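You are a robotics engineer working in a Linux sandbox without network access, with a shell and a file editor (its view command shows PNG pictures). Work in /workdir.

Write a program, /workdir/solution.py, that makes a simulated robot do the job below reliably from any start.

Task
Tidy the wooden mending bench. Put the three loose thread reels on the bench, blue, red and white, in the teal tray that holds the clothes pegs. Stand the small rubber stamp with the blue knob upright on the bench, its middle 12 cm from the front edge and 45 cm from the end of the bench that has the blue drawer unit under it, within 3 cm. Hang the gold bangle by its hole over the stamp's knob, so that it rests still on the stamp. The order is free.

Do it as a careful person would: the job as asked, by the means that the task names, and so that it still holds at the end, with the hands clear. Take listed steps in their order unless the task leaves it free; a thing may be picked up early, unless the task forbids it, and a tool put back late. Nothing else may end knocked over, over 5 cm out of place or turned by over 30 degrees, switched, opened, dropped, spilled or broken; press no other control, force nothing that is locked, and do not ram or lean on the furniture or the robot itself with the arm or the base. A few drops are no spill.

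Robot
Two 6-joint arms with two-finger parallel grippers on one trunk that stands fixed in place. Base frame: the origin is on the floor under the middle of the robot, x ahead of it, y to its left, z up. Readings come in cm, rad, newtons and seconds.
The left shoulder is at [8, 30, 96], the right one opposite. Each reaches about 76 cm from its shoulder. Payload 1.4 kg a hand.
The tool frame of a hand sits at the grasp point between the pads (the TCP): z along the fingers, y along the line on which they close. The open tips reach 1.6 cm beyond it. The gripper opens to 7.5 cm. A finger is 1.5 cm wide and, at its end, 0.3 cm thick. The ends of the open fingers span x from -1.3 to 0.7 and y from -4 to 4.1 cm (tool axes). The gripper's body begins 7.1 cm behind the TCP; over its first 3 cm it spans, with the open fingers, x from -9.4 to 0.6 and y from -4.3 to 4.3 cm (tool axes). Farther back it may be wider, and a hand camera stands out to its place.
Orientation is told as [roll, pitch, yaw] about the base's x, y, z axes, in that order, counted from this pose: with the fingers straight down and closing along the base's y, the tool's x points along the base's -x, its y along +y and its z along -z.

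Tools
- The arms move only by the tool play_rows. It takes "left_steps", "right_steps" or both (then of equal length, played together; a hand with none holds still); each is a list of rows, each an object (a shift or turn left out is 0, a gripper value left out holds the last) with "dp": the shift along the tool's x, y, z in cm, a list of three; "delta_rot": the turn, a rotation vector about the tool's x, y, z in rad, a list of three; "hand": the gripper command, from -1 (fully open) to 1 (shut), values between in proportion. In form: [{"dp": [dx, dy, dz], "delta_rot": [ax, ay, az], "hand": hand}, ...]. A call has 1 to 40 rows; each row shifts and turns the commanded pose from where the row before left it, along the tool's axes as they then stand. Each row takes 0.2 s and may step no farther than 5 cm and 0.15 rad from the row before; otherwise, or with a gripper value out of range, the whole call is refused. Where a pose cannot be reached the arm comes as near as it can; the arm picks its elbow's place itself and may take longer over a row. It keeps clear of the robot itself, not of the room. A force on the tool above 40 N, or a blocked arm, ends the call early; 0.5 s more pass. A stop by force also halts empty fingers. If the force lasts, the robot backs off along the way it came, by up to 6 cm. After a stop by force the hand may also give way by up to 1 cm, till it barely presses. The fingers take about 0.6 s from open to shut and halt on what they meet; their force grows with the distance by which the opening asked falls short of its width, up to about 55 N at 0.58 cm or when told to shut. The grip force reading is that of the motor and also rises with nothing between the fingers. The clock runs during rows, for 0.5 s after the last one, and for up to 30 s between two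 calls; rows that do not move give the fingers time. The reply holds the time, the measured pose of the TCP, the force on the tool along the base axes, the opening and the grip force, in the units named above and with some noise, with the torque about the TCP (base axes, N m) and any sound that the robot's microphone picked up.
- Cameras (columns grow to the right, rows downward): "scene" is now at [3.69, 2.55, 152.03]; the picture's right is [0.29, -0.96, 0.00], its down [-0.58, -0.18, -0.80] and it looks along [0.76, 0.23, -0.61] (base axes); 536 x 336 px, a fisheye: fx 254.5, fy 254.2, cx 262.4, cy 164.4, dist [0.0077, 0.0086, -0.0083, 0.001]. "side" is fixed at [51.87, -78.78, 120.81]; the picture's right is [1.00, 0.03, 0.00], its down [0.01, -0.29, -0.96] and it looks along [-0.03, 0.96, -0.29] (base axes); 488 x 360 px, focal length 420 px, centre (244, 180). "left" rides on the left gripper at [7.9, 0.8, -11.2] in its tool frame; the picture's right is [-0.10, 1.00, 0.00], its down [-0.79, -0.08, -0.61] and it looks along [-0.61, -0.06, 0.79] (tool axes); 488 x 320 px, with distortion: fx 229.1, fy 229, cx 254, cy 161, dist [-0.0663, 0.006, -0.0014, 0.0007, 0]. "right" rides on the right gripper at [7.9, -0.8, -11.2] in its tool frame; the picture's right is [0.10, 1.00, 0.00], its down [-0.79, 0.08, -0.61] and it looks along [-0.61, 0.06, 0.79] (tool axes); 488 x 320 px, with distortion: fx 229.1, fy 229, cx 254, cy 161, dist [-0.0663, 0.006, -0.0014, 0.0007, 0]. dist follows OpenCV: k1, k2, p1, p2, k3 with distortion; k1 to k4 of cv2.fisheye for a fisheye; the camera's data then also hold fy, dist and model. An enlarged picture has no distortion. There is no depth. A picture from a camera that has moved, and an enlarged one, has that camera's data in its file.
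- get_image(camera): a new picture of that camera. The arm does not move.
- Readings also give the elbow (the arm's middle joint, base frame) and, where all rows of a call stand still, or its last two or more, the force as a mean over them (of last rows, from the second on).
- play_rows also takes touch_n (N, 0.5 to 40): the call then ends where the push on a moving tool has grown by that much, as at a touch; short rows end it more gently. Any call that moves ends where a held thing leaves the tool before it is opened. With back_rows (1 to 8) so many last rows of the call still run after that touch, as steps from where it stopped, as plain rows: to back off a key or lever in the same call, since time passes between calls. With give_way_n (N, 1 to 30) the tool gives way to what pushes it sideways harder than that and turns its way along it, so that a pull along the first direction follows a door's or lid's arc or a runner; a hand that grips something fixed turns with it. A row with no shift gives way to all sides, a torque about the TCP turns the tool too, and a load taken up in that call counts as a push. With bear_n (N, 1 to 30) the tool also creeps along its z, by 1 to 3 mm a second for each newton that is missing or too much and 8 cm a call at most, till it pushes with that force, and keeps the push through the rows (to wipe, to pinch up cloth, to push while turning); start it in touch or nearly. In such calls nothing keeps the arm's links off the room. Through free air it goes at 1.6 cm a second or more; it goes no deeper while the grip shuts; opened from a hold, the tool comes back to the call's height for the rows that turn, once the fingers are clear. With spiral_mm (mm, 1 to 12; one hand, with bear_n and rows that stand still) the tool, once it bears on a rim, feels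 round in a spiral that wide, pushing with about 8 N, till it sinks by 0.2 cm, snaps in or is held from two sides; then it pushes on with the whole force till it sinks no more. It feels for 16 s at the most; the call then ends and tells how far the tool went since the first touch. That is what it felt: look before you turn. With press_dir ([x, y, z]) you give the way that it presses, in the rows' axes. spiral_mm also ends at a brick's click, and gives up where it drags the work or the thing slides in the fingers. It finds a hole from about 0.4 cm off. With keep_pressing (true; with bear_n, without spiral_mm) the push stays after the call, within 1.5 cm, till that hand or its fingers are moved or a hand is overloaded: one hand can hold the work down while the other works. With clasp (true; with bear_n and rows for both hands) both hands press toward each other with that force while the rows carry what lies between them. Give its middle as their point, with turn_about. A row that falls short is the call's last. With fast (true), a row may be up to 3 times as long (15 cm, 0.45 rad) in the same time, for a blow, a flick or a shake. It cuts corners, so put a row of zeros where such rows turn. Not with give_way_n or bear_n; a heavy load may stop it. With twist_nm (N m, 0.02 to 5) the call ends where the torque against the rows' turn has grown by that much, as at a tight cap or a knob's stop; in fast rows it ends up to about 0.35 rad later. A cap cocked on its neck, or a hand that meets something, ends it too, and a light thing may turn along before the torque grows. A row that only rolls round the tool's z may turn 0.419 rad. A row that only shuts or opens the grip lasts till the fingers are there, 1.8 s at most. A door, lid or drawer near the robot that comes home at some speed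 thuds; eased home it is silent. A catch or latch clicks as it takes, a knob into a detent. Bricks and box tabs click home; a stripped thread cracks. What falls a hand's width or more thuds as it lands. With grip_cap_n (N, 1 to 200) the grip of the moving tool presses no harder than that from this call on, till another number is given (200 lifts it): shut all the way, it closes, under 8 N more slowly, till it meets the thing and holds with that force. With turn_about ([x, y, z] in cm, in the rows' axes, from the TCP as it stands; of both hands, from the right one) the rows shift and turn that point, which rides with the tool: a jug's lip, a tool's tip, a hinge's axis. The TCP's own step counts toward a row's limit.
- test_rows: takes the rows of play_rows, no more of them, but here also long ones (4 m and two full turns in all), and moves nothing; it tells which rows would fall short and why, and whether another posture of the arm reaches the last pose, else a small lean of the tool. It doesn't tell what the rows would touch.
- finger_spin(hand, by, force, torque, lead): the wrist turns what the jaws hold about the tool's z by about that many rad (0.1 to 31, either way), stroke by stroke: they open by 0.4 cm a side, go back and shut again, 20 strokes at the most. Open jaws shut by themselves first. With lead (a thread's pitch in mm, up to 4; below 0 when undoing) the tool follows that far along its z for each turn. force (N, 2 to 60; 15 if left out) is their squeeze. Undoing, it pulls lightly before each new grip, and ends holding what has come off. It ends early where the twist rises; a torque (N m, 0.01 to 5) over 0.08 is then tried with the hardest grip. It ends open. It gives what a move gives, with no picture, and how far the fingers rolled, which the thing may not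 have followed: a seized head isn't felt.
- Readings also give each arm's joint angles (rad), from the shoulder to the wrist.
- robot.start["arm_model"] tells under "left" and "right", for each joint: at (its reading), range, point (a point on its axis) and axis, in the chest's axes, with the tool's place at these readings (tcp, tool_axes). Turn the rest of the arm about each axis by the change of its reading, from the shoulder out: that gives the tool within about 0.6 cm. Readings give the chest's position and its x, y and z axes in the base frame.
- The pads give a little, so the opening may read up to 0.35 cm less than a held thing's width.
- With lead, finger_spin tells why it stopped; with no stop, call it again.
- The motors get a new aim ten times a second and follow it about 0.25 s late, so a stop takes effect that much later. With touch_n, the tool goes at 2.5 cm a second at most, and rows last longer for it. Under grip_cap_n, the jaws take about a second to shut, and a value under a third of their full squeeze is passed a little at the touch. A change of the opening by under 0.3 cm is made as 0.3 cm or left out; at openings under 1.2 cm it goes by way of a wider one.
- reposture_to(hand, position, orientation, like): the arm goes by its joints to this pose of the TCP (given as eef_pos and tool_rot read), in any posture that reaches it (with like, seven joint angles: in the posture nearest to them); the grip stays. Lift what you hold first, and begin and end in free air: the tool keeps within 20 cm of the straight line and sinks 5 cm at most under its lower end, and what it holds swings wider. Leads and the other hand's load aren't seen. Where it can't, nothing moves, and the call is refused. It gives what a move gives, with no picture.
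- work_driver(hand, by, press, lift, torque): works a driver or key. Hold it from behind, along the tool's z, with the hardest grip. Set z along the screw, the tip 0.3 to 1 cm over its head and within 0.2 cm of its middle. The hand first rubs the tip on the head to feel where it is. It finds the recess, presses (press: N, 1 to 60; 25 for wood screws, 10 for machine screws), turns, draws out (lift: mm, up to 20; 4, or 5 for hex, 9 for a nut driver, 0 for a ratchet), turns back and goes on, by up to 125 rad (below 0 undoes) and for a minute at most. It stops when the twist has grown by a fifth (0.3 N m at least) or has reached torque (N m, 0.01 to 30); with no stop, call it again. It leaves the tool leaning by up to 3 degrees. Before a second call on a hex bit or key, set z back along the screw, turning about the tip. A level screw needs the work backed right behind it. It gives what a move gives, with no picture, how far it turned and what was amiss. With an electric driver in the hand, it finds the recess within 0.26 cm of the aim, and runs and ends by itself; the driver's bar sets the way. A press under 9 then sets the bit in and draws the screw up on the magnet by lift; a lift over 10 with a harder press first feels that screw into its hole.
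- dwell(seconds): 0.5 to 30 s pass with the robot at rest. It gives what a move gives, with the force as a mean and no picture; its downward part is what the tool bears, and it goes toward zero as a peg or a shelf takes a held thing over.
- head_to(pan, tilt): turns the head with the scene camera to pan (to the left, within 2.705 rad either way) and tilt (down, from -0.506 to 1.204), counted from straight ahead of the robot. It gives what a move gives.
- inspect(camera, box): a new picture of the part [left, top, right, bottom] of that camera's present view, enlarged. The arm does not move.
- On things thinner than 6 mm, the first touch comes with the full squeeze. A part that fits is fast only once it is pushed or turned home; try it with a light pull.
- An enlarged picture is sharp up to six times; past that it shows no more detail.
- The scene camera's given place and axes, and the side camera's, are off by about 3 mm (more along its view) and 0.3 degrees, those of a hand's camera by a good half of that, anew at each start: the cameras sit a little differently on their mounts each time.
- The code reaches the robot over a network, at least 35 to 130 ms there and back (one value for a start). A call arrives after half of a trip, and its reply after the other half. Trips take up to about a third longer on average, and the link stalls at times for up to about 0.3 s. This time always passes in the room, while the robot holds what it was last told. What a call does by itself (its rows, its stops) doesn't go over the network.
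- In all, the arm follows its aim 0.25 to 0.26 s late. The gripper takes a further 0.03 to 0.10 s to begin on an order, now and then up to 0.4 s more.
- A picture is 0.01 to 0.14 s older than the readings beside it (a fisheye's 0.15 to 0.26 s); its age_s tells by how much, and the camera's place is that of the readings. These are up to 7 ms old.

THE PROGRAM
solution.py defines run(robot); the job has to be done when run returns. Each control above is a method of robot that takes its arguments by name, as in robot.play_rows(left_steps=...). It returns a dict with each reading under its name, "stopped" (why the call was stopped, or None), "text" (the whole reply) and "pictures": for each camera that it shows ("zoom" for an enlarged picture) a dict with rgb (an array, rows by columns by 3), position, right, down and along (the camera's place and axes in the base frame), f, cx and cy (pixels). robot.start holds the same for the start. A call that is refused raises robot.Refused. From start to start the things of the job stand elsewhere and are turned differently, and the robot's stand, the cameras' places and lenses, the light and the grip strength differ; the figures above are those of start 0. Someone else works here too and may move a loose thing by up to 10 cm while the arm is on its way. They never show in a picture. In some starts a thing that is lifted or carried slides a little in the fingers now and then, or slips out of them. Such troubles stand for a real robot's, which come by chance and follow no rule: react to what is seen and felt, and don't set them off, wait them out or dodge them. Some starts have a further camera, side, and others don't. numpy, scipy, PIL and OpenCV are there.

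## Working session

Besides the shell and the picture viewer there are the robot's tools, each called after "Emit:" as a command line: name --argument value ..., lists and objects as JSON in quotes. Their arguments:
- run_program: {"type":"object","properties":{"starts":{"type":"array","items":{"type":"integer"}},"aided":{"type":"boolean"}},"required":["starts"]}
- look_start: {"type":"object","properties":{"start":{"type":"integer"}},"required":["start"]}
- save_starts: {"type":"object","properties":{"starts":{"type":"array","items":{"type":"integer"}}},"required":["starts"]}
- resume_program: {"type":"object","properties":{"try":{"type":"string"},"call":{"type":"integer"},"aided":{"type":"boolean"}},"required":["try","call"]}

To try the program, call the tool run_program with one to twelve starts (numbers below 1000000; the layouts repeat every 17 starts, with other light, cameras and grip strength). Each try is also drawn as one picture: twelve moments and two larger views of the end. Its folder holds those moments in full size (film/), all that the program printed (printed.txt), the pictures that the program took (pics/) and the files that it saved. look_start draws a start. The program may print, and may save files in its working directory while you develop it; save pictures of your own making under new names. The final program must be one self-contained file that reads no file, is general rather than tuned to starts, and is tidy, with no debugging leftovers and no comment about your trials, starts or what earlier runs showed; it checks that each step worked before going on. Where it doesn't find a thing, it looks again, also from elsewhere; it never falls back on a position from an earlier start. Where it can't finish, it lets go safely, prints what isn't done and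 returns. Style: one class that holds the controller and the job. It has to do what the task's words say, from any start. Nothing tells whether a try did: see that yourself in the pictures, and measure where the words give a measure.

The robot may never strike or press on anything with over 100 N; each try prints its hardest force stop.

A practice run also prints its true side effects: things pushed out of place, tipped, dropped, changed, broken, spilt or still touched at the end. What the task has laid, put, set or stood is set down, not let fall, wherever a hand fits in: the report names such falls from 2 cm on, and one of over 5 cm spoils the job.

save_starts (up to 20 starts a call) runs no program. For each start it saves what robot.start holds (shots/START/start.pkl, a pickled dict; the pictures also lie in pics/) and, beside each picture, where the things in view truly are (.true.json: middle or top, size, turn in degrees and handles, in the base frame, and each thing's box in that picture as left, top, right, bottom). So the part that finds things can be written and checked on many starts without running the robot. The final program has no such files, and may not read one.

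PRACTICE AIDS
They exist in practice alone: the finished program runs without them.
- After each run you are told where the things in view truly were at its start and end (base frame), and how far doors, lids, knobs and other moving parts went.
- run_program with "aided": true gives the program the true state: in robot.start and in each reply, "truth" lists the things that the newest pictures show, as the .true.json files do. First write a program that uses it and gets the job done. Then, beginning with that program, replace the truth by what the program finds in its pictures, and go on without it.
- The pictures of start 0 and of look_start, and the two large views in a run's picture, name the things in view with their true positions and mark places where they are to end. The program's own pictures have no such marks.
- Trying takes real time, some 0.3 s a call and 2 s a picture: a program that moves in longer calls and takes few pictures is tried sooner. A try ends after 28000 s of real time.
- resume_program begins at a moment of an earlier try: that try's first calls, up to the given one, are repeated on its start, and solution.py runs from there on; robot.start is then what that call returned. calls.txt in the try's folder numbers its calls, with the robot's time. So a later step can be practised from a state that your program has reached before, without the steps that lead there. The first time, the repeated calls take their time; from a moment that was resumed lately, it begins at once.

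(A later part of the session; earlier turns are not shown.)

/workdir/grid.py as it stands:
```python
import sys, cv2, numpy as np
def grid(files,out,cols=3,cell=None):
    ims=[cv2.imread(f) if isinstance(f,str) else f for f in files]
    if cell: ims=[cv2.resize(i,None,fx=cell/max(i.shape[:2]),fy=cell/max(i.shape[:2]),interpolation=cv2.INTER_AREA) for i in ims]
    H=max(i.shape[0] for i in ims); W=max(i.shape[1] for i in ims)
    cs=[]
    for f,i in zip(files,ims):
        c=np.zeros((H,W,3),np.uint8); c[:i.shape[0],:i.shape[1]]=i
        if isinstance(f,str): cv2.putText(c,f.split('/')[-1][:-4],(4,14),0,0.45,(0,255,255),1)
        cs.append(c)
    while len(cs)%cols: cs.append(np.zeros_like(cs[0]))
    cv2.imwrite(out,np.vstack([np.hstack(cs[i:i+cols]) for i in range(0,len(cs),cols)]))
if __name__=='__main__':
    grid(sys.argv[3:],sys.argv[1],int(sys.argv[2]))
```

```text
truly, parts that move: peg jaw turns from 0 (shut) to 20 (open) degrees: -0 at the start, -0 to -0 on the way, -0 at the end; peg jaw turns from 0 (shut) to 20 (open) degrees: -0 at the start, -0 to -0 on the way, -0 at the end; peg jaw turns from 0 (shut) to 20 (open) degrees: -0 at the start, -0 to -0 on the way, -0 at the end; peg jaw turns from 0 (shut) to 20 (open) degrees: -0 at the start, -0 to -0 on the way, -0 at the end; peg jaw turns from 0 (shut) to 20 (open) degrees: -0 at the start, -0 to -0 on the way, -0 at the end; peg jaw turns from 0 (shut) to 20 (open) degrees: -0 at the start, -0 to -0 on the way, -0 at the end; sewing machine crank turns from 0 (shut) to 360 (open) degrees: -0 at the start, -0 to -0 on the way, -0 at the end; presser foot slides from 0 (shut) to 27 (open) mm: 0 at the start, 0 to 0 on the way, 0 at the end
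The blue reel is in the tray.
The red reel is in the tray.
The white reel is in the tray.
The stamp is standing in its place.
The bangle is resting on the stamp.

start 30: the program ran to its end; ended at 211 s after 150 calls; force stops 0; side effects: none; picture: runs/012_start30/film.png
truly, at the start (base frame, cm): thread reel middle [43.8, -9.4, 88.0], turned -12.0 degrees; teal peg tray top [50.0, -27.0, 86.4], turned -90.0 degrees; thread reel middle [40.2, 8.5, 88.0], turned -101.0 degrees; thread reel middle [53.3, -7.3, 88.0], turned 49.0 degrees; self-inking stamp middle [59.1, 2.6, 89.8], turned -173.0 degrees; mending bench top [58.0, -33.0, 86.0], turned -180.0 degrees; bangle middle [62.2, 12.5, 86.5], turned -29.0 degrees; denim pocket middle [51.7, 26.7, 86.1], its own corners [[59.1, 34.0, 86.1], [45.4, 34.4, 86.1], [44.6, 19.7, 86.1], [58.4, 19.3, 86.1]], 100% lying open; peg jaw middle [46.1, -31.8, 86.9], turned to -0.0 degrees (shut 0.0, open 20.0); clothes peg middle [47.1, -31.5, 86.9], turned -90.0 degrees; peg jaw middle [46.1, -22.8, 86.9], turned to -0.0 degrees (shut 0.0, open 20.0); clothes peg middle [47.1, -22.5, 86.9], turned -90.0 degrees; peg jaw middle [49.6, -31.8, 86.9], turned to -0.0 degrees (shut 0.0, open 20.0); peg tray middle [50.0, -27.0, 88.0], turned -90.0 degrees; clothes peg middle [50.6, -31.5, 86.9], turned -90.0 degrees; peg jaw middle [49.6, -22.8, 86.9], turned to -0.0 degrees (shut 0.0, open 20.0)
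truly, at the end (base frame, cm): thread reel middle [53.4, -21.0, 89.4], turned -30.0 degrees; teal peg tray top [50.0, -27.0, 86.4], turned -90.0 degrees; thread reel middle [49.8, -29.4, 89.4], turned -151.0 degrees; thread reel middle [46.4, -21.2, 89.4], turned 37.0 degrees; self-inking stamp middle [49.7, 0.2, 89.8], turned -146.0 degrees; mending bench top [58.0, -33.0, 86.0], turned -180.0 degrees; bangle middle [49.7, 0.2, 88.9], turned -55.0 degrees; soap end middle [49.0, -43.0, 86.5], turned -150.0 degrees; peg jaw middle [46.1, -31.8, 86.9], turned to -0.0 degrees (shut 0.0, open 20.0); soap end middle [49.0, -49.0, 86.5], turned -90.0 degrees; clothes peg middle [47.1, -31.5, 86.9], turned -90.0 degrees; peg jaw middle [49.6, -31.8, 86.9], turned to -0.0 degrees (shut 0.0, open 20.0); clothes peg middle [50.6, -31.5, 86.9], turned -90.0 degrees; peg jaw middle [46.1, -22.8, 86.9], turned to -0.0 degrees (shut 0.0, open 20.0); peg tray middle [50.0, -27.0, 88.0], turned -90.0 degrees; soap end middle [55.0, -43.0, 86.5], turned -180.0 degrees
truly, parts that move: peg jaw turns from 0 (shut) to 20 (open) degrees: -0 at the start, -0 to -0 on the way, -0 at the end; peg jaw turns from 0 (shut) to 20 (open) degrees: -0 at the start, -0 to -0 on the way, -0 at the end; peg jaw turns from 0 (shut) to 20 (open) degrees: -0 at the start, -0 to -0 on the way, -0 at the end; peg jaw turns from 0 (shut) to 20 (open) degrees: -0 at the start, -0 to -0 on the way, -0 at the end; peg jaw turns from 0 (shut) to 20 (open) degrees: -0 at the start, -0 to -0 on the way, -0 at the end; peg jaw turns from 0 (shut) to 20 (open) degrees: -0 at the start, -0 to -0 on the way, -0 at the end; sewing machine crank turns from 0 (shut) to 360 (open) degrees: -0 at the start, -0 to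 -0 on the way, -0 at the end; presser foot slides from 0 (shut) to 27 (open) mm: 0 at the start, 0 to 0 on the way, 0 at the end
The blue reel is in the tray.
The red reel is in the tray.
The white reel is in the tray.
The stamp is standing in its place.
The bangle is resting on the stamp.

start 31: the program ran to its end; ended at 197 s after 149 calls; force stops 0; side effects: none; picture: runs/012_start31/film.png
truly, at the start (base frame, cm): thread reel middle [52.1, -2.2, 88.0], turned 152.0 degrees; teal peg tray top [50.0, -22.0, 86.4], turned -90.0 degrees; thread reel middle [44.3, 3.2, 88.0], turned -112.0 degrees; thread reel middle [60.8, -4.6, 88.0], turned 15.0 degrees; self-inking stamp middle [58.6, 6.4, 89.8], turned 76.0 degrees; mending bench top [58.0, -28.0, 86.0], turned -180.0 degrees; bangle middle [63.2, 17.7, 86.5], turned 30.0 degrees; denim pocket middle [51.7, 31.7, 86.1], its own corners [[59.1, 39.0, 86.1], [45.4, 39.4, 86.1], [44.6, 24.7, 86.1], [58.4, 24.3, 86.1]], 100% lying open; peg jaw middle [46.1, -26.8, 86.9], turned to -0.0 degrees (shut 0.0, open 20.0); clothes peg middle [47.1, -26.5, 86.9], turned -90.0 degrees; peg jaw middle [49.6, -26.8, 86.9], turned to -0.0 degrees (shut 0.0, open 20.0); peg jaw middle [46.1, -17.8, 86.9], turned to -0.0 degrees (shut 0.0, open 20.0); clothes peg middle [50.6, -26.5, 86.9], turned -90.0 degrees; clothes peg middle [47.1, -17.5, 86.9], turned -90.0 degrees; peg tray middle [50.0, -22.0, 88.0], turned -90.0 degrees; peg jaw middle [49.6, -17.8, 86.9], turned to -0.0 degrees (shut 0.0, open 20.0)
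truly, at the end (base frame, cm): thread reel middle [46.9, -24.3, 89.4], turned 128.0 degrees; teal peg tray top [50.0, -22.0, 86.4], turned -90.0 degrees; thread reel middle [53.2, -23.8, 89.4], turned -149.0 degrees; thread reel middle [53.0, -16.2, 89.4], turned 18.0 degrees; self-inking stamp middle [50.1, 4.7, 89.8], turned 69.0 degrees; mending bench top [58.0, -28.0, 86.0], turned -180.0 degrees; bangle middle [50.0, 4.8, 88.9], turned 2.0 degrees; soap end middle [49.0, -44.0, 86.5], turned -90.0 degrees; soap end middle [49.0, -38.0, 86.5], turned -150.0 degrees; peg jaw middle [46.4, -26.8, 86.9], turned to -0.0 degrees (shut 0.0, open 20.0); clothes peg middle [47.4, -26.5, 86.9], turned -90.0 degrees; denim pocket middle [51.7, 31.7, 86.1], its own corners [[59.1, 39.0, 86.1], [45.4, 39.4, 86.1], [44.6, 24.7, 86.1], [58.4, 24.3, 86.1]], 100% lying open; peg jaw middle [49.6, -26.8, 86.9], turned to -0.0 degrees (shut 0.0, open 20.0); soap end middle [55.0, -44.0, 86.5], turned -120.0 degrees; clothes peg middle [50.6, -26.5, 86.9], turned -90.0 degrees; soap end middle [55.0, -38.0, 86.5], turned -180.0 degrees
truly, parts that move: peg jaw turns from 0 (shut) to 20 (open) degrees: -0 at the start, -0 to -0 on the way, -0 at the end; peg jaw turns from 0 (shut) to 20 (open) degrees: -0 at the start, -0 to -0 on the way, -0 at the end; peg jaw turns from 0 (shut) to 20 (open) degrees: -0 at the start, -0 to -0 on the way, -0 at the end; peg jaw turns from 0 (shut) to 20 (open) degrees: -0 at the start, -0 to -0 on the way, -0 at the end; peg jaw turns from 0 (shut) to 20 (open) degrees: -0 at the start, -0 to -0 on the way, -0 at the end; peg jaw turns from 0 (shut) to 20 (open) degrees: -0 at the start, -0 to -0 on the way, -0 at the end; peg jaw turns from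 0 (shut) to 20 (open) degrees: -0 at the start, -0 to -0 on the way, -0 at the end; peg jaw turns from 0 (shut) to 20 (open) degrees: -0 at the start, -0 to -0 on the way, -0 at the end
The blue reel is in the tray.
The red reel is in the tray.
The white reel is in the tray.
The stamp is standing in its place.
The bangle is resting on the stamp.

start 32: the program ran to its end; ended at 219 s after 165 calls; force stops 0; side effects: none; picture: runs/012_start32/film.png
truly, at the start (base frame, cm): thread reel middle [40.3, -0.4, 88.0], turned 170.0 degrees; teal peg tray top [50.0, -22.0, 86.4], turned -90.0 degrees; thread reel middle [42.5, 7.1, 88.0], turned -16.0 degrees; thread reel middle [50.2, -5.5, 88.0], turned -156.0 degrees; self-inking stamp middle [61.9, -6.7, 89.8], turned 77.0 degrees; mending bench top [58.0, -28.0, 86.0], turned -180.0 degrees; bangle middle [60.7, 14.5, 86.5], turned 28.0 degrees; denim pocket middle [51.7, 31.7, 86.1], its own corners [[59.1, 39.0, 86.1], [45.4, 39.4, 86.1], [44.6, 24.7, 86.1], [58.4, 24.3, 86.1]], 100% lying open; peg jaw middle [46.1, -26.8, 86.9], turned to -0.0 degrees (shut 0.0, open 20.0); clothes peg middle [47.1, -26.5, 86.9], turned -90.0 degrees; peg jaw middle [49.6, -26.8, 86.9], turned to -0.0 degrees (shut 0.0, open 20.0); peg jaw middle [46.1, -17.8, 86.9], turned to -0.0 degrees (shut 0.0, open 20.0); soap end middle [49.0, -38.0, 86.5], turned -150.0 degrees; clothes peg middle [50.6, -26.5, 86.9], turned -90.0 degrees; clothes peg middle [47.1, -17.5, 86.9], turned -90.0 degrees; peg tray middle [50.0, -22.0, 88.0], turned -90.0 degrees
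truly, at the end (base frame, cm): thread reel middle [52.9, -16.2, 89.4], turned 158.0 degrees; teal peg tray top [50.0, -22.0, 86.4], turned -90.0 degrees; thread reel middle [49.9, -24.8, 89.4], turned -60.0 degrees; thread reel middle [45.4, -15.7, 89.4], turned -164.0 degrees; self-inking stamp middle [50.1, 4.8, 89.8], turned 81.0 degrees; mending bench top [58.0, -28.0, 86.0], turned -180.0 degrees; bangle middle [50.2, 4.5, 88.9], turned 17.0 degrees; soap end middle [49.0, -44.0, 86.5], turned -90.0 degrees; soap end middle [49.0, -38.0, 86.5], turned -150.0 degrees; peg jaw middle [46.1, -26.8, 86.9], turned to -0.0 degrees (shut 0.0, open 20.0); clothes peg middle [47.1, -26.5, 86.9], turned -90.0 degrees; soap end middle [55.0, -44.0, 86.5], turned -120.0 degrees; peg jaw middle [49.6, -26.8, 86.9], turned to -0.0 degrees (shut 0.0, open 20.0); denim pocket middle [51.7, 31.7, 86.1], its own corners [[59.1, 39.0, 86.1], [45.4, 39.4, 86.1], [44.6, 24.7, 86.1], [58.4, 24.3, 86.1]], 100% lying open; soap end middle [55.0, -38.0, 86.5], turned -180.0 degrees; clothes peg middle [50.6, -26.5, 86.9], turned -90.0 degrees
truly, parts that move: peg jaw turns from 0 (shut) to 20 (open) degrees: -0 at the start, -0 to -0 on the way, -0 at the end; peg jaw turns from 0 (shut) to 20 (open) degrees: -0 at the start, -0 to -0 on the way, -0 at the end; peg jaw turns from 0 (shut) to 20 (open) degrees: -0 at the start, -0 to -0 on the way, -0 at the end; peg jaw turns from 0 (shut) to 20 (open) degrees: -0 at the start, -0 to -0 on the way, -0 at the end; peg jaw turns from 0 (shut) to 20 (open) degrees: -0 at the start, -0 to -0 on the way, -0 at the end; peg jaw turns from 0 (shut) to 20 (open) degrees: -0 at the start, -0 to -0 on the way, -0 at the end; presser foot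 slides from 0 (shut) to 27 (open) mm: 0 at the start, 0 to 0 on the way, 0 at the end; sewing machine crank turns from 0 (shut) to 360 (open) degrees: -0 at the start, -0 to -0 on the way, -0 at the end
The blue reel was left in the tray, but the last look did not show it.
The red reel is in the tray.
The white reel is in the tray.
The stamp is standing in its place.
The bangle is resting on the stamp.

start 34: the program ran to its end; ended at 207 s after 154 calls; force stops 0; side effects: none; picture: runs/012_start34/film.png
truly, at the start (base frame, cm): thread reel middle [50.3, -4.7, 88.0], turned 132.0 degrees; teal peg tray top [50.0, -22.0, 86.4], turned -90.0 degrees; thread reel middle [41.7, 3.0, 88.0], turned -177.0 degrees; thread reel middle [44.1, -6.6, 88.0], turned -163.0 degrees; self-inking stamp middle [61.1, 2.3, 89.8], turned 129.0 degrees; mending bench top [58.0, -28.0, 86.0], turned -180.0 degrees; bangle middle [47.4, 18.5, 86.5], turned -154.0 degrees; denim pocket middle [51.7, 31.7, 86.1], its own corners [[59.1, 39.0, 86.1], [45.4, 39.4, 86.1], [44.6, 24.7, 86.1], [58.4, 24.3, 86.1]], 100% lying open; peg jaw middle [46.1, -26.8, 86.9], turned to -0.0 degrees (shut 0.0, open 20.0); clothes peg middle [47.1, -26.5, 86.9], turned -90.0 degrees; peg jaw middle [49.6, -26.8, 86.9], turned to -0.0 degrees (shut 0.0, open 20.0); peg jaw middle [46.1, -17.8, 86.9], turned to -0.0 degrees (shut 0.0, open 20.0); soap end middle [49.0, -38.0, 86.5], turned -150.0 degrees; clothes peg middle [50.6, -26.5, 86.9], turned -90.0 degrees; clothes peg middle [47.1, -17.5, 86.9], turned -90.0 degrees; peg tray middle [50.0, -22.0, 88.0], turned -90.0 degrees
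truly, at the end (base frame, cm): thread reel middle [46.4, -16.0, 89.4], turned 122.0 degrees; teal peg tray top [50.0, -22.0, 86.4], turned -90.0 degrees; thread reel middle [49.9, -24.4, 89.4], turned 147.0 degrees; thread reel middle [53.5, -15.8, 89.4], turned -180.0 degrees; self-inking stamp middle [50.3, 4.1, 89.8], turned 79.0 degrees; mending bench top [58.0, -28.0, 86.0], turned -180.0 degrees; bangle middle [49.9, 4.6, 88.9], turned -162.0 degrees; soap end middle [49.0, -44.0, 86.5], turned -90.0 degrees; soap end middle [49.0, -38.0, 86.5], turned -150.0 degrees; peg jaw middle [46.1, -26.8, 86.9], turned to -0.0 degrees (shut 0.0, open 20.0); clothes peg middle [47.1, -26.5, 86.9], turned -90.0 degrees; peg jaw middle [49.6, -26.8, 86.9], turned to -0.0 degrees (shut 0.0, open 20.0); soap end middle [55.0, -44.0, 86.5], turned -120.0 degrees; denim pocket middle [51.7, 31.7, 86.1], its own corners [[59.1, 39.0, 86.1], [45.4, 39.4, 86.1], [44.6, 24.7, 86.1], [58.4, 24.3, 86.1]], 100% lying open; clothes peg middle [50.6, -26.5, 86.9], turned -90.0 degrees; soap end middle [55.0, -38.0, 86.5], turned -180.0 degrees
truly, parts that move: peg jaw turns from 0 (shut) to 20 (open) degrees: -0 at the start, -0 to -0 on the way, -0 at the end; peg jaw turns from 0 (shut) to 20 (open) degrees: -0 at the start, -0 to -0 on the way, -0 at the end; peg jaw turns from 0 (shut) to 20 (open) degrees: -0 at the start, -0 to -0 on the way, -0 at the end; peg jaw turns from 0 (shut) to 20 (open) degrees: -0 at the start, -0 to -0 on the way, -0 at the end; peg jaw turns from 0 (shut) to 20 (open) degrees: -0 at the start, -0 to -0 on the way, -0 at the end; peg jaw turns from 0 (shut) to 20 (open) degrees: -0 at the start, -0 to -0 on the way, -0 at the end; sewing machine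 crank turns from 0 (shut) to 360 (open) degrees: -0 at the start, -0 to -0 on the way, -0 at the end; presser foot slides from 0 (shut) to 27 (open) mm: 0 at the start, 0 to 0 on the way, 0 at the end
The blue reel is in the tray.
The red reel is in the tray.
The white reel is in the tray.
The stamp is standing in its place.
The bangle is resting on the stamp.

start 35: the program ran to its end; ended at 242 s after 174 calls; force stops 0; side effects: none; picture: runs/012_start35/film.png
truly, at the start (base frame, cm): thread reel middle [39.6, -1.0, 88.0], turned -172.0 degrees; teal peg tray top [45.0, -27.0, 86.4], turned -90.0 degrees; thread reel middle [37.5, -13.4, 88.0], turned 126.0 degrees; thread reel middle [54.9, -15.6, 88.0], turned -178.0 degrees; self-inking stamp middle [56.4, 5.9, 89.8], turned -167.0 degrees; mending bench top [53.0, -33.0, 86.0], turned -180.0 degrees; bangle middle [46.7, 13.4, 86.5], turned 113.0 degrees; denim pocket middle [46.7, 26.7, 86.1], its own corners [[54.1, 34.0, 86.1], [40.4, 34.4, 86.1], [39.6, 19.7, 86.1], [53.4, 19.3, 86.1]], 100% lying open; peg jaw middle [41.1, -31.8, 86.9], turned to -0.0 degrees (shut 0.0, open 20.0); clothes peg middle [42.1, -31.5, 86.9], turned -90.0 degrees; peg jaw middle [41.1, -22.8, 86.9], turned to -0.0 degrees (shut 0.0, open 20.0); clothes peg middle [42.1, -22.5, 86.9], turned -90.0 degrees; peg jaw middle [44.6, -31.8, 86.9], turned to -0.0 degrees (shut 0.0, open 20.0); peg tray middle [45.0, -27.0, 88.0], turned -90.0 degrees; clothes peg middle [45.6, -31.5, 86.9], turned -90.0 degrees; peg jaw middle [44.6, -22.8, 86.9], turned to -0.0 degrees (shut 0.0, open 20.0)
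truly, at the end (base frame, cm): thread reel middle [39.6, -1.0, 88.0], turned -172.0 degrees; teal peg tray top [45.0, -27.0, 86.4], turned -90.0 degrees; thread reel middle [41.3, -29.6, 89.4], turned 144.0 degrees; thread reel middle [41.0, -21.3, 89.4], turned -170.0 degrees; self-inking stamp middle [45.4, 0.1, 89.8], turned -145.0 degrees; mending bench top [53.0, -33.0, 86.0], turned -180.0 degrees; bangle middle [45.5, -0.4, 88.9], turned 82.0 degrees; soap end middle [44.0, -43.0, 86.5], turned -150.0 degrees; soap end middle [44.0, -49.0, 86.5], turned -90.0 degrees; peg jaw middle [41.1, -31.8, 86.9], turned to -0.0 degrees (shut 0.0, open 20.0); clothes peg middle [42.1, -31.5, 86.9], turned -90.0 degrees; peg jaw middle [44.6, -31.8, 86.9], turned to -0.0 degrees (shut 0.0, open 20.0); clothes peg middle [45.6, -31.5, 86.9], turned -90.0 degrees; soap end middle [50.0, -43.0, 86.5], turned -180.0 degrees; soap end middle [50.0, -49.0, 86.5], turned -120.0 degrees; denim pocket middle [46.7, 26.7, 86.1], its own corners [[54.1, 34.0, 86.1], [40.4, 34.4, 86.1], [39.6, 19.7, 86.1], [53.4, 19.3, 86.1]], 100% lying open
truly, parts that move: peg jaw turns from 0 (shut) to 20 (open) degrees: -0 at the start, -0 to -0 on the way, -0 at the end; peg jaw turns from 0 (shut) to 20 (open) degrees: -0 at the start, -0 to -0 on the way, -0 at the end; peg jaw turns from 0 (shut) to 20 (open) degrees: -0 at the start, -0 to -0 on the way, -0 at the end; peg jaw turns from 0 (shut) to 20 (open) degrees: -0 at the start, -0 to -0 on the way, -0 at the end; peg jaw turns from 0 (shut) to 20 (open) degrees: -0 at the start, -0 to -0 on the way, -0 at the end; peg jaw turns from 0 (shut) to 20 (open) degrees: -0 at the start, -0 to -0 on the way, -0 at the end; sewing machine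 crank turns from 0 (shut) to 360 (open) degrees: -0 at the start, -0 to -0 on the way, -0 at the end; peg jaw turns from 0 (shut) to 20 (open) degrees: -0 at the start, -0 to -0 on the way, -0 at the end
Setback: the white reel is not where it was.
Setback: the white reel is not where it was.
Setback: the white reel is not where it was.
Setback: the white reel is not where it was.
Setback: the white reel is not where it was.
Setback: the white reel is not where it was.
The blue reel is in the tray.
The red reel is in the tray.
Not done: the white reel is not in the tray.
The stamp is standing in its place.
The bangle is resting on the stamp.
```

```bash
cd /workdir && grep -E "PLAN|survey|see#|!!" runs/012_start35/log.txt | cut -c1-230 | head -50; cat fits.py
```

```text
  survey#7 tray[ 44.66 -26.95  88.  ]0.55 stam[55.67  6.05 89.8 ]0.72 bang[46.09 13.53 86.5 ]0.70 blue[ 54.24 -15.4   88.  ]0.63 red [ 36.95 -13.22  88.  ]0.58 whit[39.09 -0.78 88.  ]0.57
PLAN#8 red reel [ 36.95 -13.22  88.  ] ('right', 3.6, 'z', array([ 0.5 , -0.16, -0.85]), array([ 36.75, -13.15,  88.87]))
  survey#11 tray[ 44.52 -26.88  88.  ]0.50 stam[55.68  6.05 89.8 ]0.72 bang[46.08 13.52 86.5 ]0.70 blue[ 54.25 -15.4   88.  ]0.63 red ? whit[ 48.78 -48.09  87.34]0.43L
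   see#12 red reel 0.68  off [ 0.61 -1.68 -0.43] error r [ 0.56  0.82 -1.02] [-1.98  0.61 -0.99]
   see#14 red reel 0.68  off [-0.21  0.28  0.11] error r [ 0.44  0.65 -0.79] [-1.78  0.02 -1.  ]
   see#16 red reel 0.65  off [ 0.12 -0.01  0.02] error r [ 0.55  0.61 -0.84] [-1.75 -0.26 -1.  ]
  survey#22 tray[ 44.69 -27.39  88.  ]0.55 stam[55.68  6.05 89.8 ]0.72 bang[46.06 13.51 86.5 ]0.69 blue[ 54.25 -15.41  88.  ]0.63 red ? whit?
PLAN#34 white reel [ 48.78 -48.09  87.34] ('right', 6.6, 'z', array([ 0.38, -0.36, -0.85]), array([ 48.33, -47.66,  87.98]))
  survey#37 tray[ 44.65 -27.02  88.  ]0.55 stam[55.68  6.05 89.8 ]0.72 bang[46.05 13.52 86.5 ]0.69 blue[ 54.24 -15.4   88.  ]0.63 red [ 40.84 -29.4   89.3 ]0.69 whit?
   see#38 white reel 0.29 FAILED off [ 2.31 -2.36 -2.82] error r [-0.21 -0.03 -0.5 ] [-1.22 -0.79 -0.93]
  !!#38 pick the white reel is not where it was
  survey#43 tray[ 44.66 -26.95  88.  ]0.54 stam[55.67  6.05 89.8 ]0.73 bang[46.07 13.52 86.5 ]0.70 blue[ 54.24 -15.4   88.  ]0.62 red [ 40.84 -29.41  89.3 ]0.68 whit[ 48.79 -48.11  87.34]0.43L
PLAN#43 white reel [ 48.79 -48.11  87.34] ('right', 6.9, 'z', array([ 0.37,  0.37, -0.85]), array([ 48.35, -48.55,  87.98]))
  survey#46 tray[ 44.66 -26.95  88.  ]0.55 stam[55.67  6.05 89.8 ]0.72 bang[46.08 13.51 86.5 ]0.70 blue[ 54.25 -15.4   88.  ]0.62 red [ 40.84 -29.41  89.3 ]0.69 whit[ 48.78 -48.1   87.34]0.43L
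   see#47 white reel 0.28 FAILED off [ 0.45 -0.48 -0.88] error r [-0.21 -0.03 -0.5 ] [-1.22 -0.79 -0.93]
  !!#47 pick the white reel is not where it was
  survey#52 tray[ 44.66 -26.96  88.  ]0.54 stam[55.68  6.05 89.8 ]0.73 bang[46.05 13.51 86.5 ]0.69 blue[ 54.24 -15.4   88.  ]0.63 red [ 40.83 -29.41  89.3 ]0.68 whit[ 48.78 -48.1   87.34]0.43L
PLAN#52 white reel [ 48.78 -48.1   87.34] ('right', 9.4, 'z', array([ 0.48,  0.48, -0.73]), array([ 48.23, -48.65,  87.88]))
  survey#55 tray[ 44.66 -26.96  88.  ]0.55 stam[55.68  6.05 89.8 ]0.72 bang[46.09 13.52 86.5 ]0.70 blue[ 54.24 -15.41  88.  ]0.62 red [ 40.83 -29.4   89.3 ]0.68 whit[ 48.77 -48.08  87.34]0.43L
   see#56 white reel 0.00 FAILED off [ 2.51  2.38 -0.85] error r [-0.21 -0.03 -0.5 ] [-1.22 -0.79 -0.93]
  !!#56 pick the white reel is not where it was
  survey#61 tray[ 44.66 -26.96  88.  ]0.55 stam[55.67  6.05 89.8 ]0.72 bang[46.07 13.51 86.5 ]0.70 blue[ 54.24 -15.4   88.  ]0.63 red [ 40.82 -29.41  89.3 ]0.69 whit[ 48.78 -48.09  87.34]0.43L
PLAN#61 white reel [ 48.78 -48.09  87.34] ('right', 9.6, 'z', array([ 0.38, -0.36, -0.85]), array([ 48.33, -47.65,  87.98]))
  survey#64 tray[ 44.66 -27.07  88.  ]0.55 stam[55.68  6.05 89.8 ]0.72 bang[46.08 13.51 86.5 ]0.70 blue[ 54.24 -15.4   88.  ]0.63 red [ 40.83 -29.4   89.3 ]0.69 whit?
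   see#65 white reel 0.32 FAILED off [ 3.19 -2.81 -3.43] error r [-0.21 -0.03 -0.5 ] [-1.22 -0.79 -0.93]
  !!#65 pick the white reel is not where it was
  survey#70 tray[ 44.67 -26.97  88.  ]0.55 stam[55.69  6.05 89.8 ]0.72 bang[46.06 13.51 86.5 ]0.70 blue[ 54.24 -15.4   88.  ]0.62 red [ 40.83 -29.4   89.3 ]0.68 whit[ 48.8  -48.1   87.34]0.43L
PLAN#70 white reel [ 48.8  -48.1   87.34] ('right', 10.5, 'z', array([ 0.24,  0.25, -0.94]), array([ 48.48, -48.43,  88.01]))
  survey#73 tray[ 44.66 -26.96  88.  ]0.55 stam[55.68  6.05 89.8 ]0.72 bang[46.06 13.51 86.5 ]0.69 blue[ 54.24 -15.4   88.  ]0.63 red [ 40.84 -29.4   89.3 ]0.68 whit[ 48.79 -48.09  87.34]0.43L
   see#74 white reel 0.28 FAILED off [ 0.26 -0.79 -0.68] error r [-0.21 -0.03 -0.5 ] [-1.22 -0.79 -0.93]
  !!#74 pick the white reel is not where it was
  survey#79 tray[ 44.66 -26.96  88.  ]0.55 stam[55.68  6.05 89.8 ]0.73 bang[46.06 13.51 86.5 ]0.70 blue[ 54.25 -15.4   88.  ]0.63 red [ 40.83 -29.4   89.3 ]0.68 whit[ 48.79 -48.1   87.34]0.43L
PLAN#79 white reel [ 48.79 -48.1   87.34] ('right', 12.6, 'z', array([ 0.37, -0.37, -0.85]), array([ 48.34, -47.66,  87.98]))
  survey#82 tray[ 44.66 -27.06  88.  ]0.55 stam[55.69  6.05 89.8 ]0.72 bang[46.07 13.51 86.5 ]0.70 blue[ 54.24 -15.4   88.  ]0.63 red [ 40.83 -29.4   89.3 ]0.68 whit?
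   see#83 white reel 0.32 FAILED off [ 2.77 -2.46 -3.13] error r [-0.21 -0.03 -0.5 ] [-1.22 -0.79 -0.93]
  !!#83 pick the white reel is not where it was
  survey#88 tray[ 44.66 -26.97  88.  ]0.55 stam[55.67  6.05 89.8 ]0.72 bang[46.06 13.51 86.5 ]0.70 blue[ 54.25 -15.41  88.  ]0.63 red [ 40.83 -29.4   89.3 ]0.68 whit[ 48.79 -48.1   87.34]0.43L
PLAN#88 blue reel [ 54.25 -15.41  88.  ] ('right', 4.9, 'z', array([ 0.34,  0.03, -0.94]), array([ 54.01, -15.43,  88.91]))
  survey#91 tray? stam[55.68  6.05 89.8 ]0.73 bang[46.05 13.52 86.5 ]0.69 blue? red ? whit?
   see#92 blue reel 0.64  off [ 0.35 -0.83 -0.25] error r [ 0.02  0.65 -0.82] [-1.67 -0.91 -1.49]
   see#94 blue reel 0.57  off [ 0.13 -0.1   0.39] error r [ 0.28  0.79 -0.5 ] [-1.3  -1.08 -1.78]
   see#96 blue reel 0.60  off [0.05 0.02 0.03] error r [ 0.35  0.79 -0.49] [-0.96 -1.39 -1.95]
  survey#102 tray[ 45.19 -27.33  88.  ]0.45 stam[55.69  6.06 89.8 ]0.72 bang[46.05 13.51 86.5 ]0.69 blue? red ? whit?
PLAN#116 stamp [55.69  6.06 89.8 ] ('left', 2.5, 'z', array([ 0.47, -0.23, -0.85]), array([55.49,  6.15, 91.77]))
  survey#120 tray[ 44.66 -26.98  88.  ]0.56 stam[55.57  5.97 89.8 ]0.71 bang[45.81 13.44 86.5 ]0.50 blue[ 40.5  -21.08  89.32]0.59 red [ 40.85 -29.4   89.3 ]0.67 whit[ 48.77 -48.08  87.34]0.43L
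   see#121 stamp 0.62  off [ 1.   -1.07  0.51] error l [ 1.13  0.27 -0.43] [-0.34  1.38 -1.69]
   see#123 stamp 0.55  off [-0.02 -0.03 -0.05] error l [ 1.09  0.31 -0.47] [-0.3   1.5  -1.77]
   see#125 stamp 0.55  off [-0.03  0.02 -0.05] error l [ 1.03  0.31 -0.49] [-0.28  1.53 -1.77]
  survey#131 tray[ 44.68 -26.98  88.  ]0.57 stam? bang? blue[ 40.53 -21.08  89.32]0.60 red [ 40.86 -29.4   89.3 ]0.67 whit[ 48.79 -48.09  87.34]0.43L
PLAN#141 bangle [45.81 13.44 86.5 ] ('left', 1.7, 'z', array([ 0.4 , -0.4 , -0.83]), array([46.27, 16.95, 87.77]))
import sys,pickle
from grid import grid
F=pickle.load(open(sys.argv[1]+'/fits.pkl','rb')); lo,hi=(int(sys.argv[2]),int(sys.argv[3])) if len(sys.argv)>2 else (0,1e9)
grid([im for n,im in F if lo<=n<=hi],'v/a.png',8,190 if len(F)>24 and len(sys.argv)<3 else None)
```

```bash
cd /workdir && grep -E "PLAN|survey|see#|!!|load#|hung|pegs" runs/012_start25/log.txt | cut -c1-200 | head -110
```

```text
  survey#7 tray[ 45.21 -21.89  88.  ]0.59 stam[56.63  4.79 89.8 ]0.66 bang[43.   18.04 86.5 ]0.58 blue[56.24 -3.99 88.  ]0.55 red [36.4  -6.07 88.  ]0.52 whit[42.39 -8.11 88.  ]0.60
PLAN#8 red reel [36.4  -6.07 88.  ] ('right', 2.8, 'z', array([ 0.41,  0.32, -0.85]), array([36.23, -6.21, 88.87]))
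  survey#11 tray? stam[56.61  4.78 89.8 ]0.66 bang[42.99 18.03 86.5 ]0.58 blue[56.24 -3.98 88.  ]0.54 red [36.4  -6.06 88.  ]0.52 whit[42.39 -8.11 88.  ]0.61
   see#12 red reel 0.69  off [ 0.73  0.1  -0.18] error r [ 0.24  0.2  -0.56] [-0.43  0.83 -0.65]
   see#14 red reel 0.66  off [-0.08  0.05  0.2 ] error r [ 0.3   0.13 -0.37] [-0.28  1.01 -0.71]
   see#16 red reel 0.75  off [-0.07  0.12  0.05] error r [ 0.34 -0.01 -0.34] [-0.19  1.09 -0.68]
   load#19 0.74 [0.07 0.12 0.66] up [ 0. -0.  1.]
  survey#22 tray[ 45.39 -22.12  88.  ]0.58 stam[56.62  4.78 89.8 ]0.66 bang[43.   18.02 86.5 ]0.58 blue[56.25 -3.97 88.  ]0.55 red ? whit[42.39 -8.11 88.  ]0.60
   load#23 0.71 0.72 [0.11 0.11 0.71] up [-0.  0.  1.]
   pegs#24 0.84 [ 0.   0.  -0.3]
   load#26 0.73 0.73 [0.07 0.12 0.65] up [-0. -0.  1.]
   pegs#27 0.84 [-0.1 -0.1  0.2]
   load#29 0.72 0.72 [0.08 0.11 0.67] up [ 0. -0.  1.]
   pegs#30 0.81 [0.1 0.1 0. ]
PLAN#36 white reel [42.39 -8.11 88.  ] ('right', 5.8, 'z', array([ 0.08,  0.33, -0.94]), array([42.33, -8.34, 88.91]))
  survey#39 tray[ 45.43 -22.02  88.  ]0.55 stam[56.63  4.78 89.8 ]0.66 bang[42.99 18.03 86.5 ]0.58 blue[56.24 -3.97 88.  ]0.55 red ? whit[42.39 -8.12 88.  ]0.60
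   see#40 white reel 0.00 FAILED off [ 0.08 -0.41 -0.47] error r [ 0.29 -0.01 -0.43] [-0.19  1.06 -0.67]
  !!#40 pick the white reel is not where it was
  survey#45 tray[ 45.22 -21.9   88.  ]0.58 stam[56.62  4.77 89.8 ]0.66 bang[42.99 18.04 86.5 ]0.58 blue[56.24 -3.98 88.  ]0.55 red [ 48.59 -23.9   89.38]0.65 whit[42.39 -8.11 88.  ]0.60
PLAN#45 white reel [42.39 -8.11 88.  ] ('left', 7.0, 'z', array([ 0.12, -0.74, -0.66]), array([42.36, -7.95, 88.81]))
  survey#48 tray[ 45.21 -21.89  88.  ]0.59 stam? bang[42.9  17.95 86.5 ]0.42 blue[56.25 -3.99 88.  ]0.56 red [ 48.59 -23.9   89.38]0.64 whit[42.39 -8.12 88.  ]0.59
   see#49 white reel 0.65  off [ 0.03 -1.28  1.88] error l [1.35 0.1  0.15] [ 0.16  3.57 -2.77]
   see#51 white reel 0.69  off [-0.5  -0.57  0.25] error l [ 1.81  0.62 -0.04] [-0.35  4.34 -2.76]
   see#53 white reel 0.59  off [-0.2  -0.02  0.02] error l [ 1.85  0.82 -0.04] [-0.4   3.47 -3.04]
   load#56 0.41 [0.36 0.2  0.18] up [ 0. -0.  1.]
   hung#60 0.08 0.09 0.08 0.09 0.07 0.09 0.09 0.07 0.07 0.05 0.07 0.04 0.04 0.05 0.04 0.04 0.04 0.07 0.05 0.04 0.04 0.04 0.04 0.04 0.04 0.10 [55.37  5.86 89.  ] [-0. -0.  1.]
  survey#60 tray[ 45.26 -21.75  88.  ]0.43 stam[56.65  4.79 89.8 ]0.64 bang? blue[56.28 -3.96 88.  ]0.48 red ? whit?
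   load#61 0.52 0.50 [0.29 0.21 0.12] up [-0.01  0.01  1.  ]
   pegs#62 0.52 [-0.7 -1.2 -0.1]
   load#64 0.50 0.53 [0.28 0.21 0.12] up [-0. -0.  1.]
   pegs#65 0.52 [-0.3 -0.4  0.1]
   load#69 0.26 0.35 [0.28 0.21 0.12] up [ 0. -0.  1.]
PLAN#77 blue reel [56.28 -3.96 88.  ] ('right', 3.4, 'z', array([ 0.46,  0.24, -0.85]), array([56.09, -4.05, 88.87]))
  survey#81 tray[ 45.49 -22.05  88.  ]0.45 stam[56.62  4.78 89.8 ]0.66 bang[42.98 18.01 86.5 ]0.59 blue[56.23 -3.91 88.  ]0.54 red ? whit?
   see#82 blue reel 0.64  off [ 0.09 -0.14 -0.17] error r [ 0.22  0.12 -0.58] [-0.33  1.04 -0.74]
   see#84 blue reel 0.58  off [-0.08  0.19  0.31] error r [ 0.39 -0.08 -0.32] [-0.17  1.2  -0.69]
   see#86 blue reel 0.58  off [-0.01  0.08 -0.01] error r [ 0.41 -0.15 -0.35] [-0.17  1.2  -0.63]
   load#90 0.63 [0.22 0.11 0.97] up [-0.  0.  1.]
  survey#93 tray[ 45.36 -22.1   88.  ]0.58 stam[56.62  4.78 89.8 ]0.66 bang[43.01 18.03 86.5 ]0.58 blue? red [ 48.61 -23.89  89.38]0.70 whit[ 43.1  -16.7   89.55]0.71
   load#94 0.68 0.71 [0.23 0.12 0.99] up [0.01 0.01 1.  ]
   pegs#95 0.78 [-0.1 -0.4 -0.1]
   load#96 0.68 0.72 [0.23 0.12 0.98] up [0.01 0.   1.  ]
   pegs#97 0.79 [-0.2  0.   0.1]
   load#99 0.48 0.48 [0.2  0.12 0.94] up [ 0.01 -0.    1.  ]
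   pegs#100 0.79 [0.1 0.1 0.1]
PLAN#105 stamp [56.62  4.78 89.8 ] ('left', 2.8, 'z', array([ 0.54, -0.27, -0.8 ]), array([56.44,  4.87, 91.75]))
  survey#109 tray[ 45.21 -21.88  88.  ]0.59 stam[56.55  4.78 89.8 ]0.63 bang[42.97 18.02 86.5 ]0.44 blue[ 41.44 -24.54  89.11]0.57 red [ 48.61 -23.9   89.38]0.64 whit[ 43.08 -16.69  89.55]0.70
   see#110 stamp 0.64  off [ 0.57  2.06 -0.13] error l [1.35 0.93 0.46] [-0.36  2.74 -1.92]
   see#112 stamp 0.57  off [ 0.06  0.09 -0.17] error l [1.19 0.75 0.35] [-0.69  3.2  -1.26]
   see#114 stamp 0.60  off [ 0.04  0.02 -0.12] error l [1.12 0.68 0.25] [-1.03  3.7  -0.8 ]
   load#117 0.47 [0.84 0.05 1.93] up [0. 0. 1.]
  survey#120 tray[ 45.21 -21.89  88.  ]0.59 stam? bang? blue[ 41.43 -24.54  89.11]0.57 red [ 48.6  -23.9   89.38]0.64 whit[ 43.12 -16.69  89.55]0.71
   load#121 0.54 0.54 [0.76 0.06 1.82] up [ 0.02 -0.01  1.  ]
   load#123 0.58 0.56 [0.75 0.06 1.8 ] up [0.01 0.   1.  ]
   load#126 0.52 0.53 [0.76 0.07 1.82] up [ 0.   -0.01  1.  ]
PLAN#132 bangle [42.97 18.02 86.5 ] ('left', 1.6, 'z', array([ 0.43, -0.36, -0.83]), array([43.15, 21.56, 87.77]))
  survey#135 tray[ 45.22 -21.89  88.  ]0.58 stam[45.42  5.55 89.64]0.59 bang[43.   18.03 86.5 ]0.58 blue[ 41.43 -24.55  89.11]0.56 red [ 48.6  -23.9   89.38]0.65 whit[ 43.09 -16.69  89.55]0.71
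   see#136 bangle 0.66  off [-0.    1.29 -0.59] error l [ 0.72 -0.24  0.38] [ 0.42  3.44 -1.18]
   see#138 bangle 0.62  off [-0.11 -0.6   0.1 ] error l [0.74 0.33 0.26] [-0.11  3.88 -1.45]
   see#140 bangle 0.52  off [-0.35  0.38  0.25] error l [0.56 0.14 0.76] [-0.14  3.55 -1.29]
   load#144 0.59 [ 0.79 -2.48  1.97] up [-0.  0.  1.]
  survey#147 tray[ 45.21 -21.9   88.  ]0.59 stam[45.47  5.53 89.64]0.50 bang? blue[ 41.43 -24.54  89.11]0.56 red [ 48.59 -23.9   89.38]0.64 whit[ 43.08 -16.69  89.55]0.71
   load#148 0.45 0.51 [ 0.75 -2.5   1.91] up [-0.01 -0.01  1.  ]
   see#148 stamp 0.62  off [-0.   -1.11 -0.44] error l [ 0.84  0.68 -0.19] [-0.44  4.18 -1.45]
   load#150 0.45 0.52 [ 0.77 -2.5   1.93] up [ 0.01 -0.    1.  ]
   see#150 stamp 0.60  off [-0.08  0.03  0.14] error l [ 0.85  0.78 -0.04] [-0.39  4.31 -1.68]
   load#152 0.45 0.48 [ 0.76 -2.51  1.91] up [ 0. -0.  1.]
   see#152 stamp 0.50  off [-0.06  0.07  0.18] error l [0.84 0.82 0.16] [-0.79  5.3  -1.84]
   hung#164 0.24 0.17 0.17 0.11 0.23 0.18 0.11 0.23 0.23 0.11 0.11 0.23 0.12 0.12 0.16 0.13 0.10 0.11 0.15 0.12 0.09 0.13 0.11 0.09 0.09 0.41 [44.46  4.28 88.36] [ 0.   -0.58  0.81]
  survey#164 tray[ 45.22 -21.88  88.  ]0.58 stam[45.27  5.62 89.64]0.48 bang[44.46  4.28 88.36]0.41 blue[ 41.43 -24.54  89.11]0.56 red [ 48.59 -23.9   89.38]0.65 whit[ 43.09 -16.68  89.55]0.71
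PLAN#164 bangle [44.46  4.28 88.36] ('right', 9.7, 'z', array([ 0.44,  0.68, -0.59]), array([41.26,  4.7 , 90.26]))
   hung#168 0.23 0.17 0.17 0.11 0.23 0.17 0.11 0.23 0.24 0.12 0.11 0.23 0.10 0.11 0.15 0.13 0.11 0.11 0.19 0.11 0.11 0.13 0.12 0.09 0.09 0.41 [44.47  4.3  88.36] [ 0.   -0.58  0.81]
  survey#168 tray? stam[45.27  5.68 89.64]0.48 bang[44.47  4.3  88.36]0.41 blue? red ? whit?
   see#169 bangle 0.44  off [ 0.12 -0.21 -0.39] error r [ 0.06  0.48 -0.25] [ 0.05  0.82 -1.56]
   see#171 bangle 0.37  off [-0.01  0.46  0.11] error r [ 0.3   0.26 -0.46] [ 0.79  1.1  -1.86]
   see#173 bangle 0.45  off [0.39 0.62 0.1 ] error r [ 0.76  0.12 -1.03] [ 0.25  0.63 -0.78]
   load#176 0.26 [ 0.58 -3.    2.01] up [ 0.   -0.58  0.81]
  survey#179 tray? stam[45.71  5.73 89.64]0.43 bang? blue? red ? whit?
   load#180 0.28 0.65 [-0.07 -3.13  2.82] up [-0.14  0.12  0.98]
   see#180 stamp 0.38  off [-0.01 -0.49  0.4 ] error r [ 0.55  0.15 -0.49] [-0.02  0.23 -0.63]
   load#182 0.66 0.64 [-0.08 -3.13  2.81] up [-0.01 -0.    1.  ]
   see#182 stamp 0.46  off [ 0.17 -0.21 -0.12] error r [ 0.39  0.26 -0.53] [-0.1  -0.53 -0.51]
   load#184 0.51 0.52 [-0.07 -3.13  2.82] up [ 0.01 -0.    1.  ]
   see#184 stamp 0.31 FAILED off [-0.09 -0.03  0.04] error r [ 0.39  0.26 -0.53] [-0.1  -0.53 -0.51]
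  !!#184 put the stamp is not where it was
  survey#186 tray[ 45.   -21.75  88.  ]0.40 stam[45.5   6.19 89.64]0.60 bang? blue? red ? whit?
  survey#188 tray[ 44.99 -21.83  88.  ]0.58 stam? bang? blue? red [ 48.63 -23.9   89.38]0.53 whit[ 49.31 -43.04  87.34]0.47L
  !!#188 drop_pose no way to set the bangle down
  !!#188 put no way to set the bangle down
  survey#197 tray[ 45.23 -21.9   88.  ]0.58 stam[45.74  6.1  89.64]0.57 bang[38.39 11.98 86.45]0.56 blue[ 41.44 -24.55  89.11]0.57 red [ 48.59 -23.9   89.38]0.65 whit[ 49.3  -43.05  87.34]0.47L
PLAN#197 white reel [ 49.3  -43.05  87.34] ('right', 7.1, 'z', array([ 0.4 , -0.34, -0.85]), array([ 48.83, -42.64,  87.98]))
  survey#200 tray[ 45.21 -21.91  88.  ]0.58 stam[45.74  6.09 89.64]0.57 bang[38.39 11.98 86.45]0.57 blue[ 41.44 -24.54  89.11]0.56 red [ 48.6  -23.9   89.38]0.65 whit?
   see#201 white reel 0.37 FAILED off [ 3.76 -3.16 -2.79] error r [ 0.39  0.26 -0.53] [-0.1  -0.53 -0.51]
  !!#201 pick the white reel is not where it was
  survey#206 tray[ 45.21 -21.89  88.  ]0.58 stam[45.74  6.09 89.64]0.57 bang[38.39 11.98 86.45]0.56 blue[ 41.43 -24.54  89.11]0.57 red [ 48.59 -23.9   89.38]0.65 whit[ 49.29 -43.03  87.34]0.47L
PLAN#206 white reel [ 49.29 -43.03  87.34] ('right', 7.3, 'z', array([ 0.34,  0.4 , -0.85]), array([ 48.88, -43.5 ,  87.98]))
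  survey#209 tray[ 45.22 -21.89  88.  ]0.59 stam[45.73  6.09 89.64]0.57 bang[38.38 11.97 86.45]0.57 blue[ 41.45 -24.55  89.11]0.57 red [ 48.59 -23.9   89.38]0.65 whit[ 49.3  -43.01  87.34]0.48L
   see#210 white reel 0.25 FAILED off [-0.28 -1.54 -1.53] error r [ 0.39  0.26 -0.53] [-0.1  -0.53 -0.51]
  !!#210 pick the white reel is not where it was
  survey#215 tray[ 45.22 -21.89  88.  ]0.58 stam[45.71  6.08 89.64]0.58 bang[38.38 11.97 86.45]0.56 blue[ 41.44 -24.55  89.11]0.56 red [ 48.6  -23.9   89.38]0.65 whit[ 49.29 -43.01  87.34]0.47L
PLAN#215 white reel [ 49.29 -43.01  87.34] ('right', 9.6, 'z', array([ 0.49,  0.57, -0.66]), array([ 48.75, -43.64,  87.81]))
  survey#218 tray[ 45.22 -21.89  88.  ]0.59 stam[45.73  6.08 89.64]0.58 bang[38.37 11.97 86.45]0.56 blue[ 41.45 -24.55  89.11]0.56 red [ 48.59 -23.9   89.38]0.65 whit[ 49.31 -43.02  87.34]0.47L
   see#219 white reel 0.22 FAILED off [-0.58 -1.58 -1.67] error r [ 0.39  0.26 -0.53] [-0.1  -0.53 -0.51]
  !!#219 pick the white reel is not where it was
  survey#224 tray[ 45.23 -21.89  88.  ]0.58 stam[45.73  6.09 89.64]0.57 bang[38.38 11.97 86.45]0.56 blue[ 41.44 -24.55  89.11]0.56 red [ 48.6  -23.9   89.38]0.65 whit[ 49.31 -43.03  87.34]0.47L
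PLAN#224 white reel [ 49.31 -43.03  87.34] ('right', 10.0, 'z', array([ 0.4 , -0.34, -0.85]), array([ 48.83, -42.62,  87.98]))
  survey#227 tray[ 45.22 -21.91  88.  ]0.58 stam[45.73  6.09 89.64]0.58 bang[38.38 11.97 86.45]0.57 blue[ 41.44 -24.54  89.11]0.57 red [ 48.6  -23.9   89.38]0.65 whit?
   see#228 white reel 0.35  off [ 2.42 -2.31 -1.86] error r [ 1.95  0.13 -3.97] [-1.62  0.71  1.  ]
   see#230 white reel 0.37  off [ 0.37  0.21 -0.46] error r [ 1.84 -0.32 -4.42] [-1.75  0.64  2.5 ]
  !!#234 pick the hand is blocked on its way to the white reel
```

```bash
cd /workdir && cat grid.py; python3 fits.py runs/012_start25 36 200 && cp v/a.png v/b.png && python3 - <<'EOF'
import pickle,cv2,numpy as np
from grid import grid
out=[]
st,c=pickle.load(open('runs/012_start35/calls.pkl','rb'))
for n in (11,43): out.append(c[n-1][2]['pictures']['zoom']['rgb'][:,:,::-1])
st,c=pickle.load(open('runs/012_start25/calls.pkl','rb'))
for n in (188,197): out.append(c[n-1][2]['pictures']['zoom']['rgb'][:,:,::-1])
print([o.shape for o in out])
grid(out,'v/a.png',2)
EOF
```

```text
import sys, cv2, numpy as np
def grid(files,out,cols=3,cell=None):
    ims=[cv2.imread(f) if isinstance(f,str) else f for f in files]
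    if cell: ims=[cv2.resize(i,None,fx=cell/max(i.shape[:2]),fy=cell/max(i.shape[:2]),interpolation=cv2.INTER_AREA) for i in ims]
    H=max(i.shape[0] for i in ims); W=max(i.shape[1] for i in ims)
    cs=[]
    for f,i in zip(files,ims):
        c=np.zeros((H,W,3),np.uint8); c[:i.shape[0],:i.shape[1]]=i
        if isinstance(f,str): cv2.putText(c,f.split('/')[-1][:-4],(4,14),0,0.45,(0,255,255),1)
        cs.append(c)
    while len(cs)%cols: cs.append(np.zeros_like(cs[0]))
    cv2.imwrite(out,np.vstack([np.hstack(cs[i:i+cols]) for i in range(0,len(cs),cols)]))
if __name__=='__main__':
    grid(sys.argv[3:],sys.argv[1],int(sys.argv[2]))
[(536, 536, 3), (536, 536, 3), (536, 536, 3), (536, 536, 3)]
```

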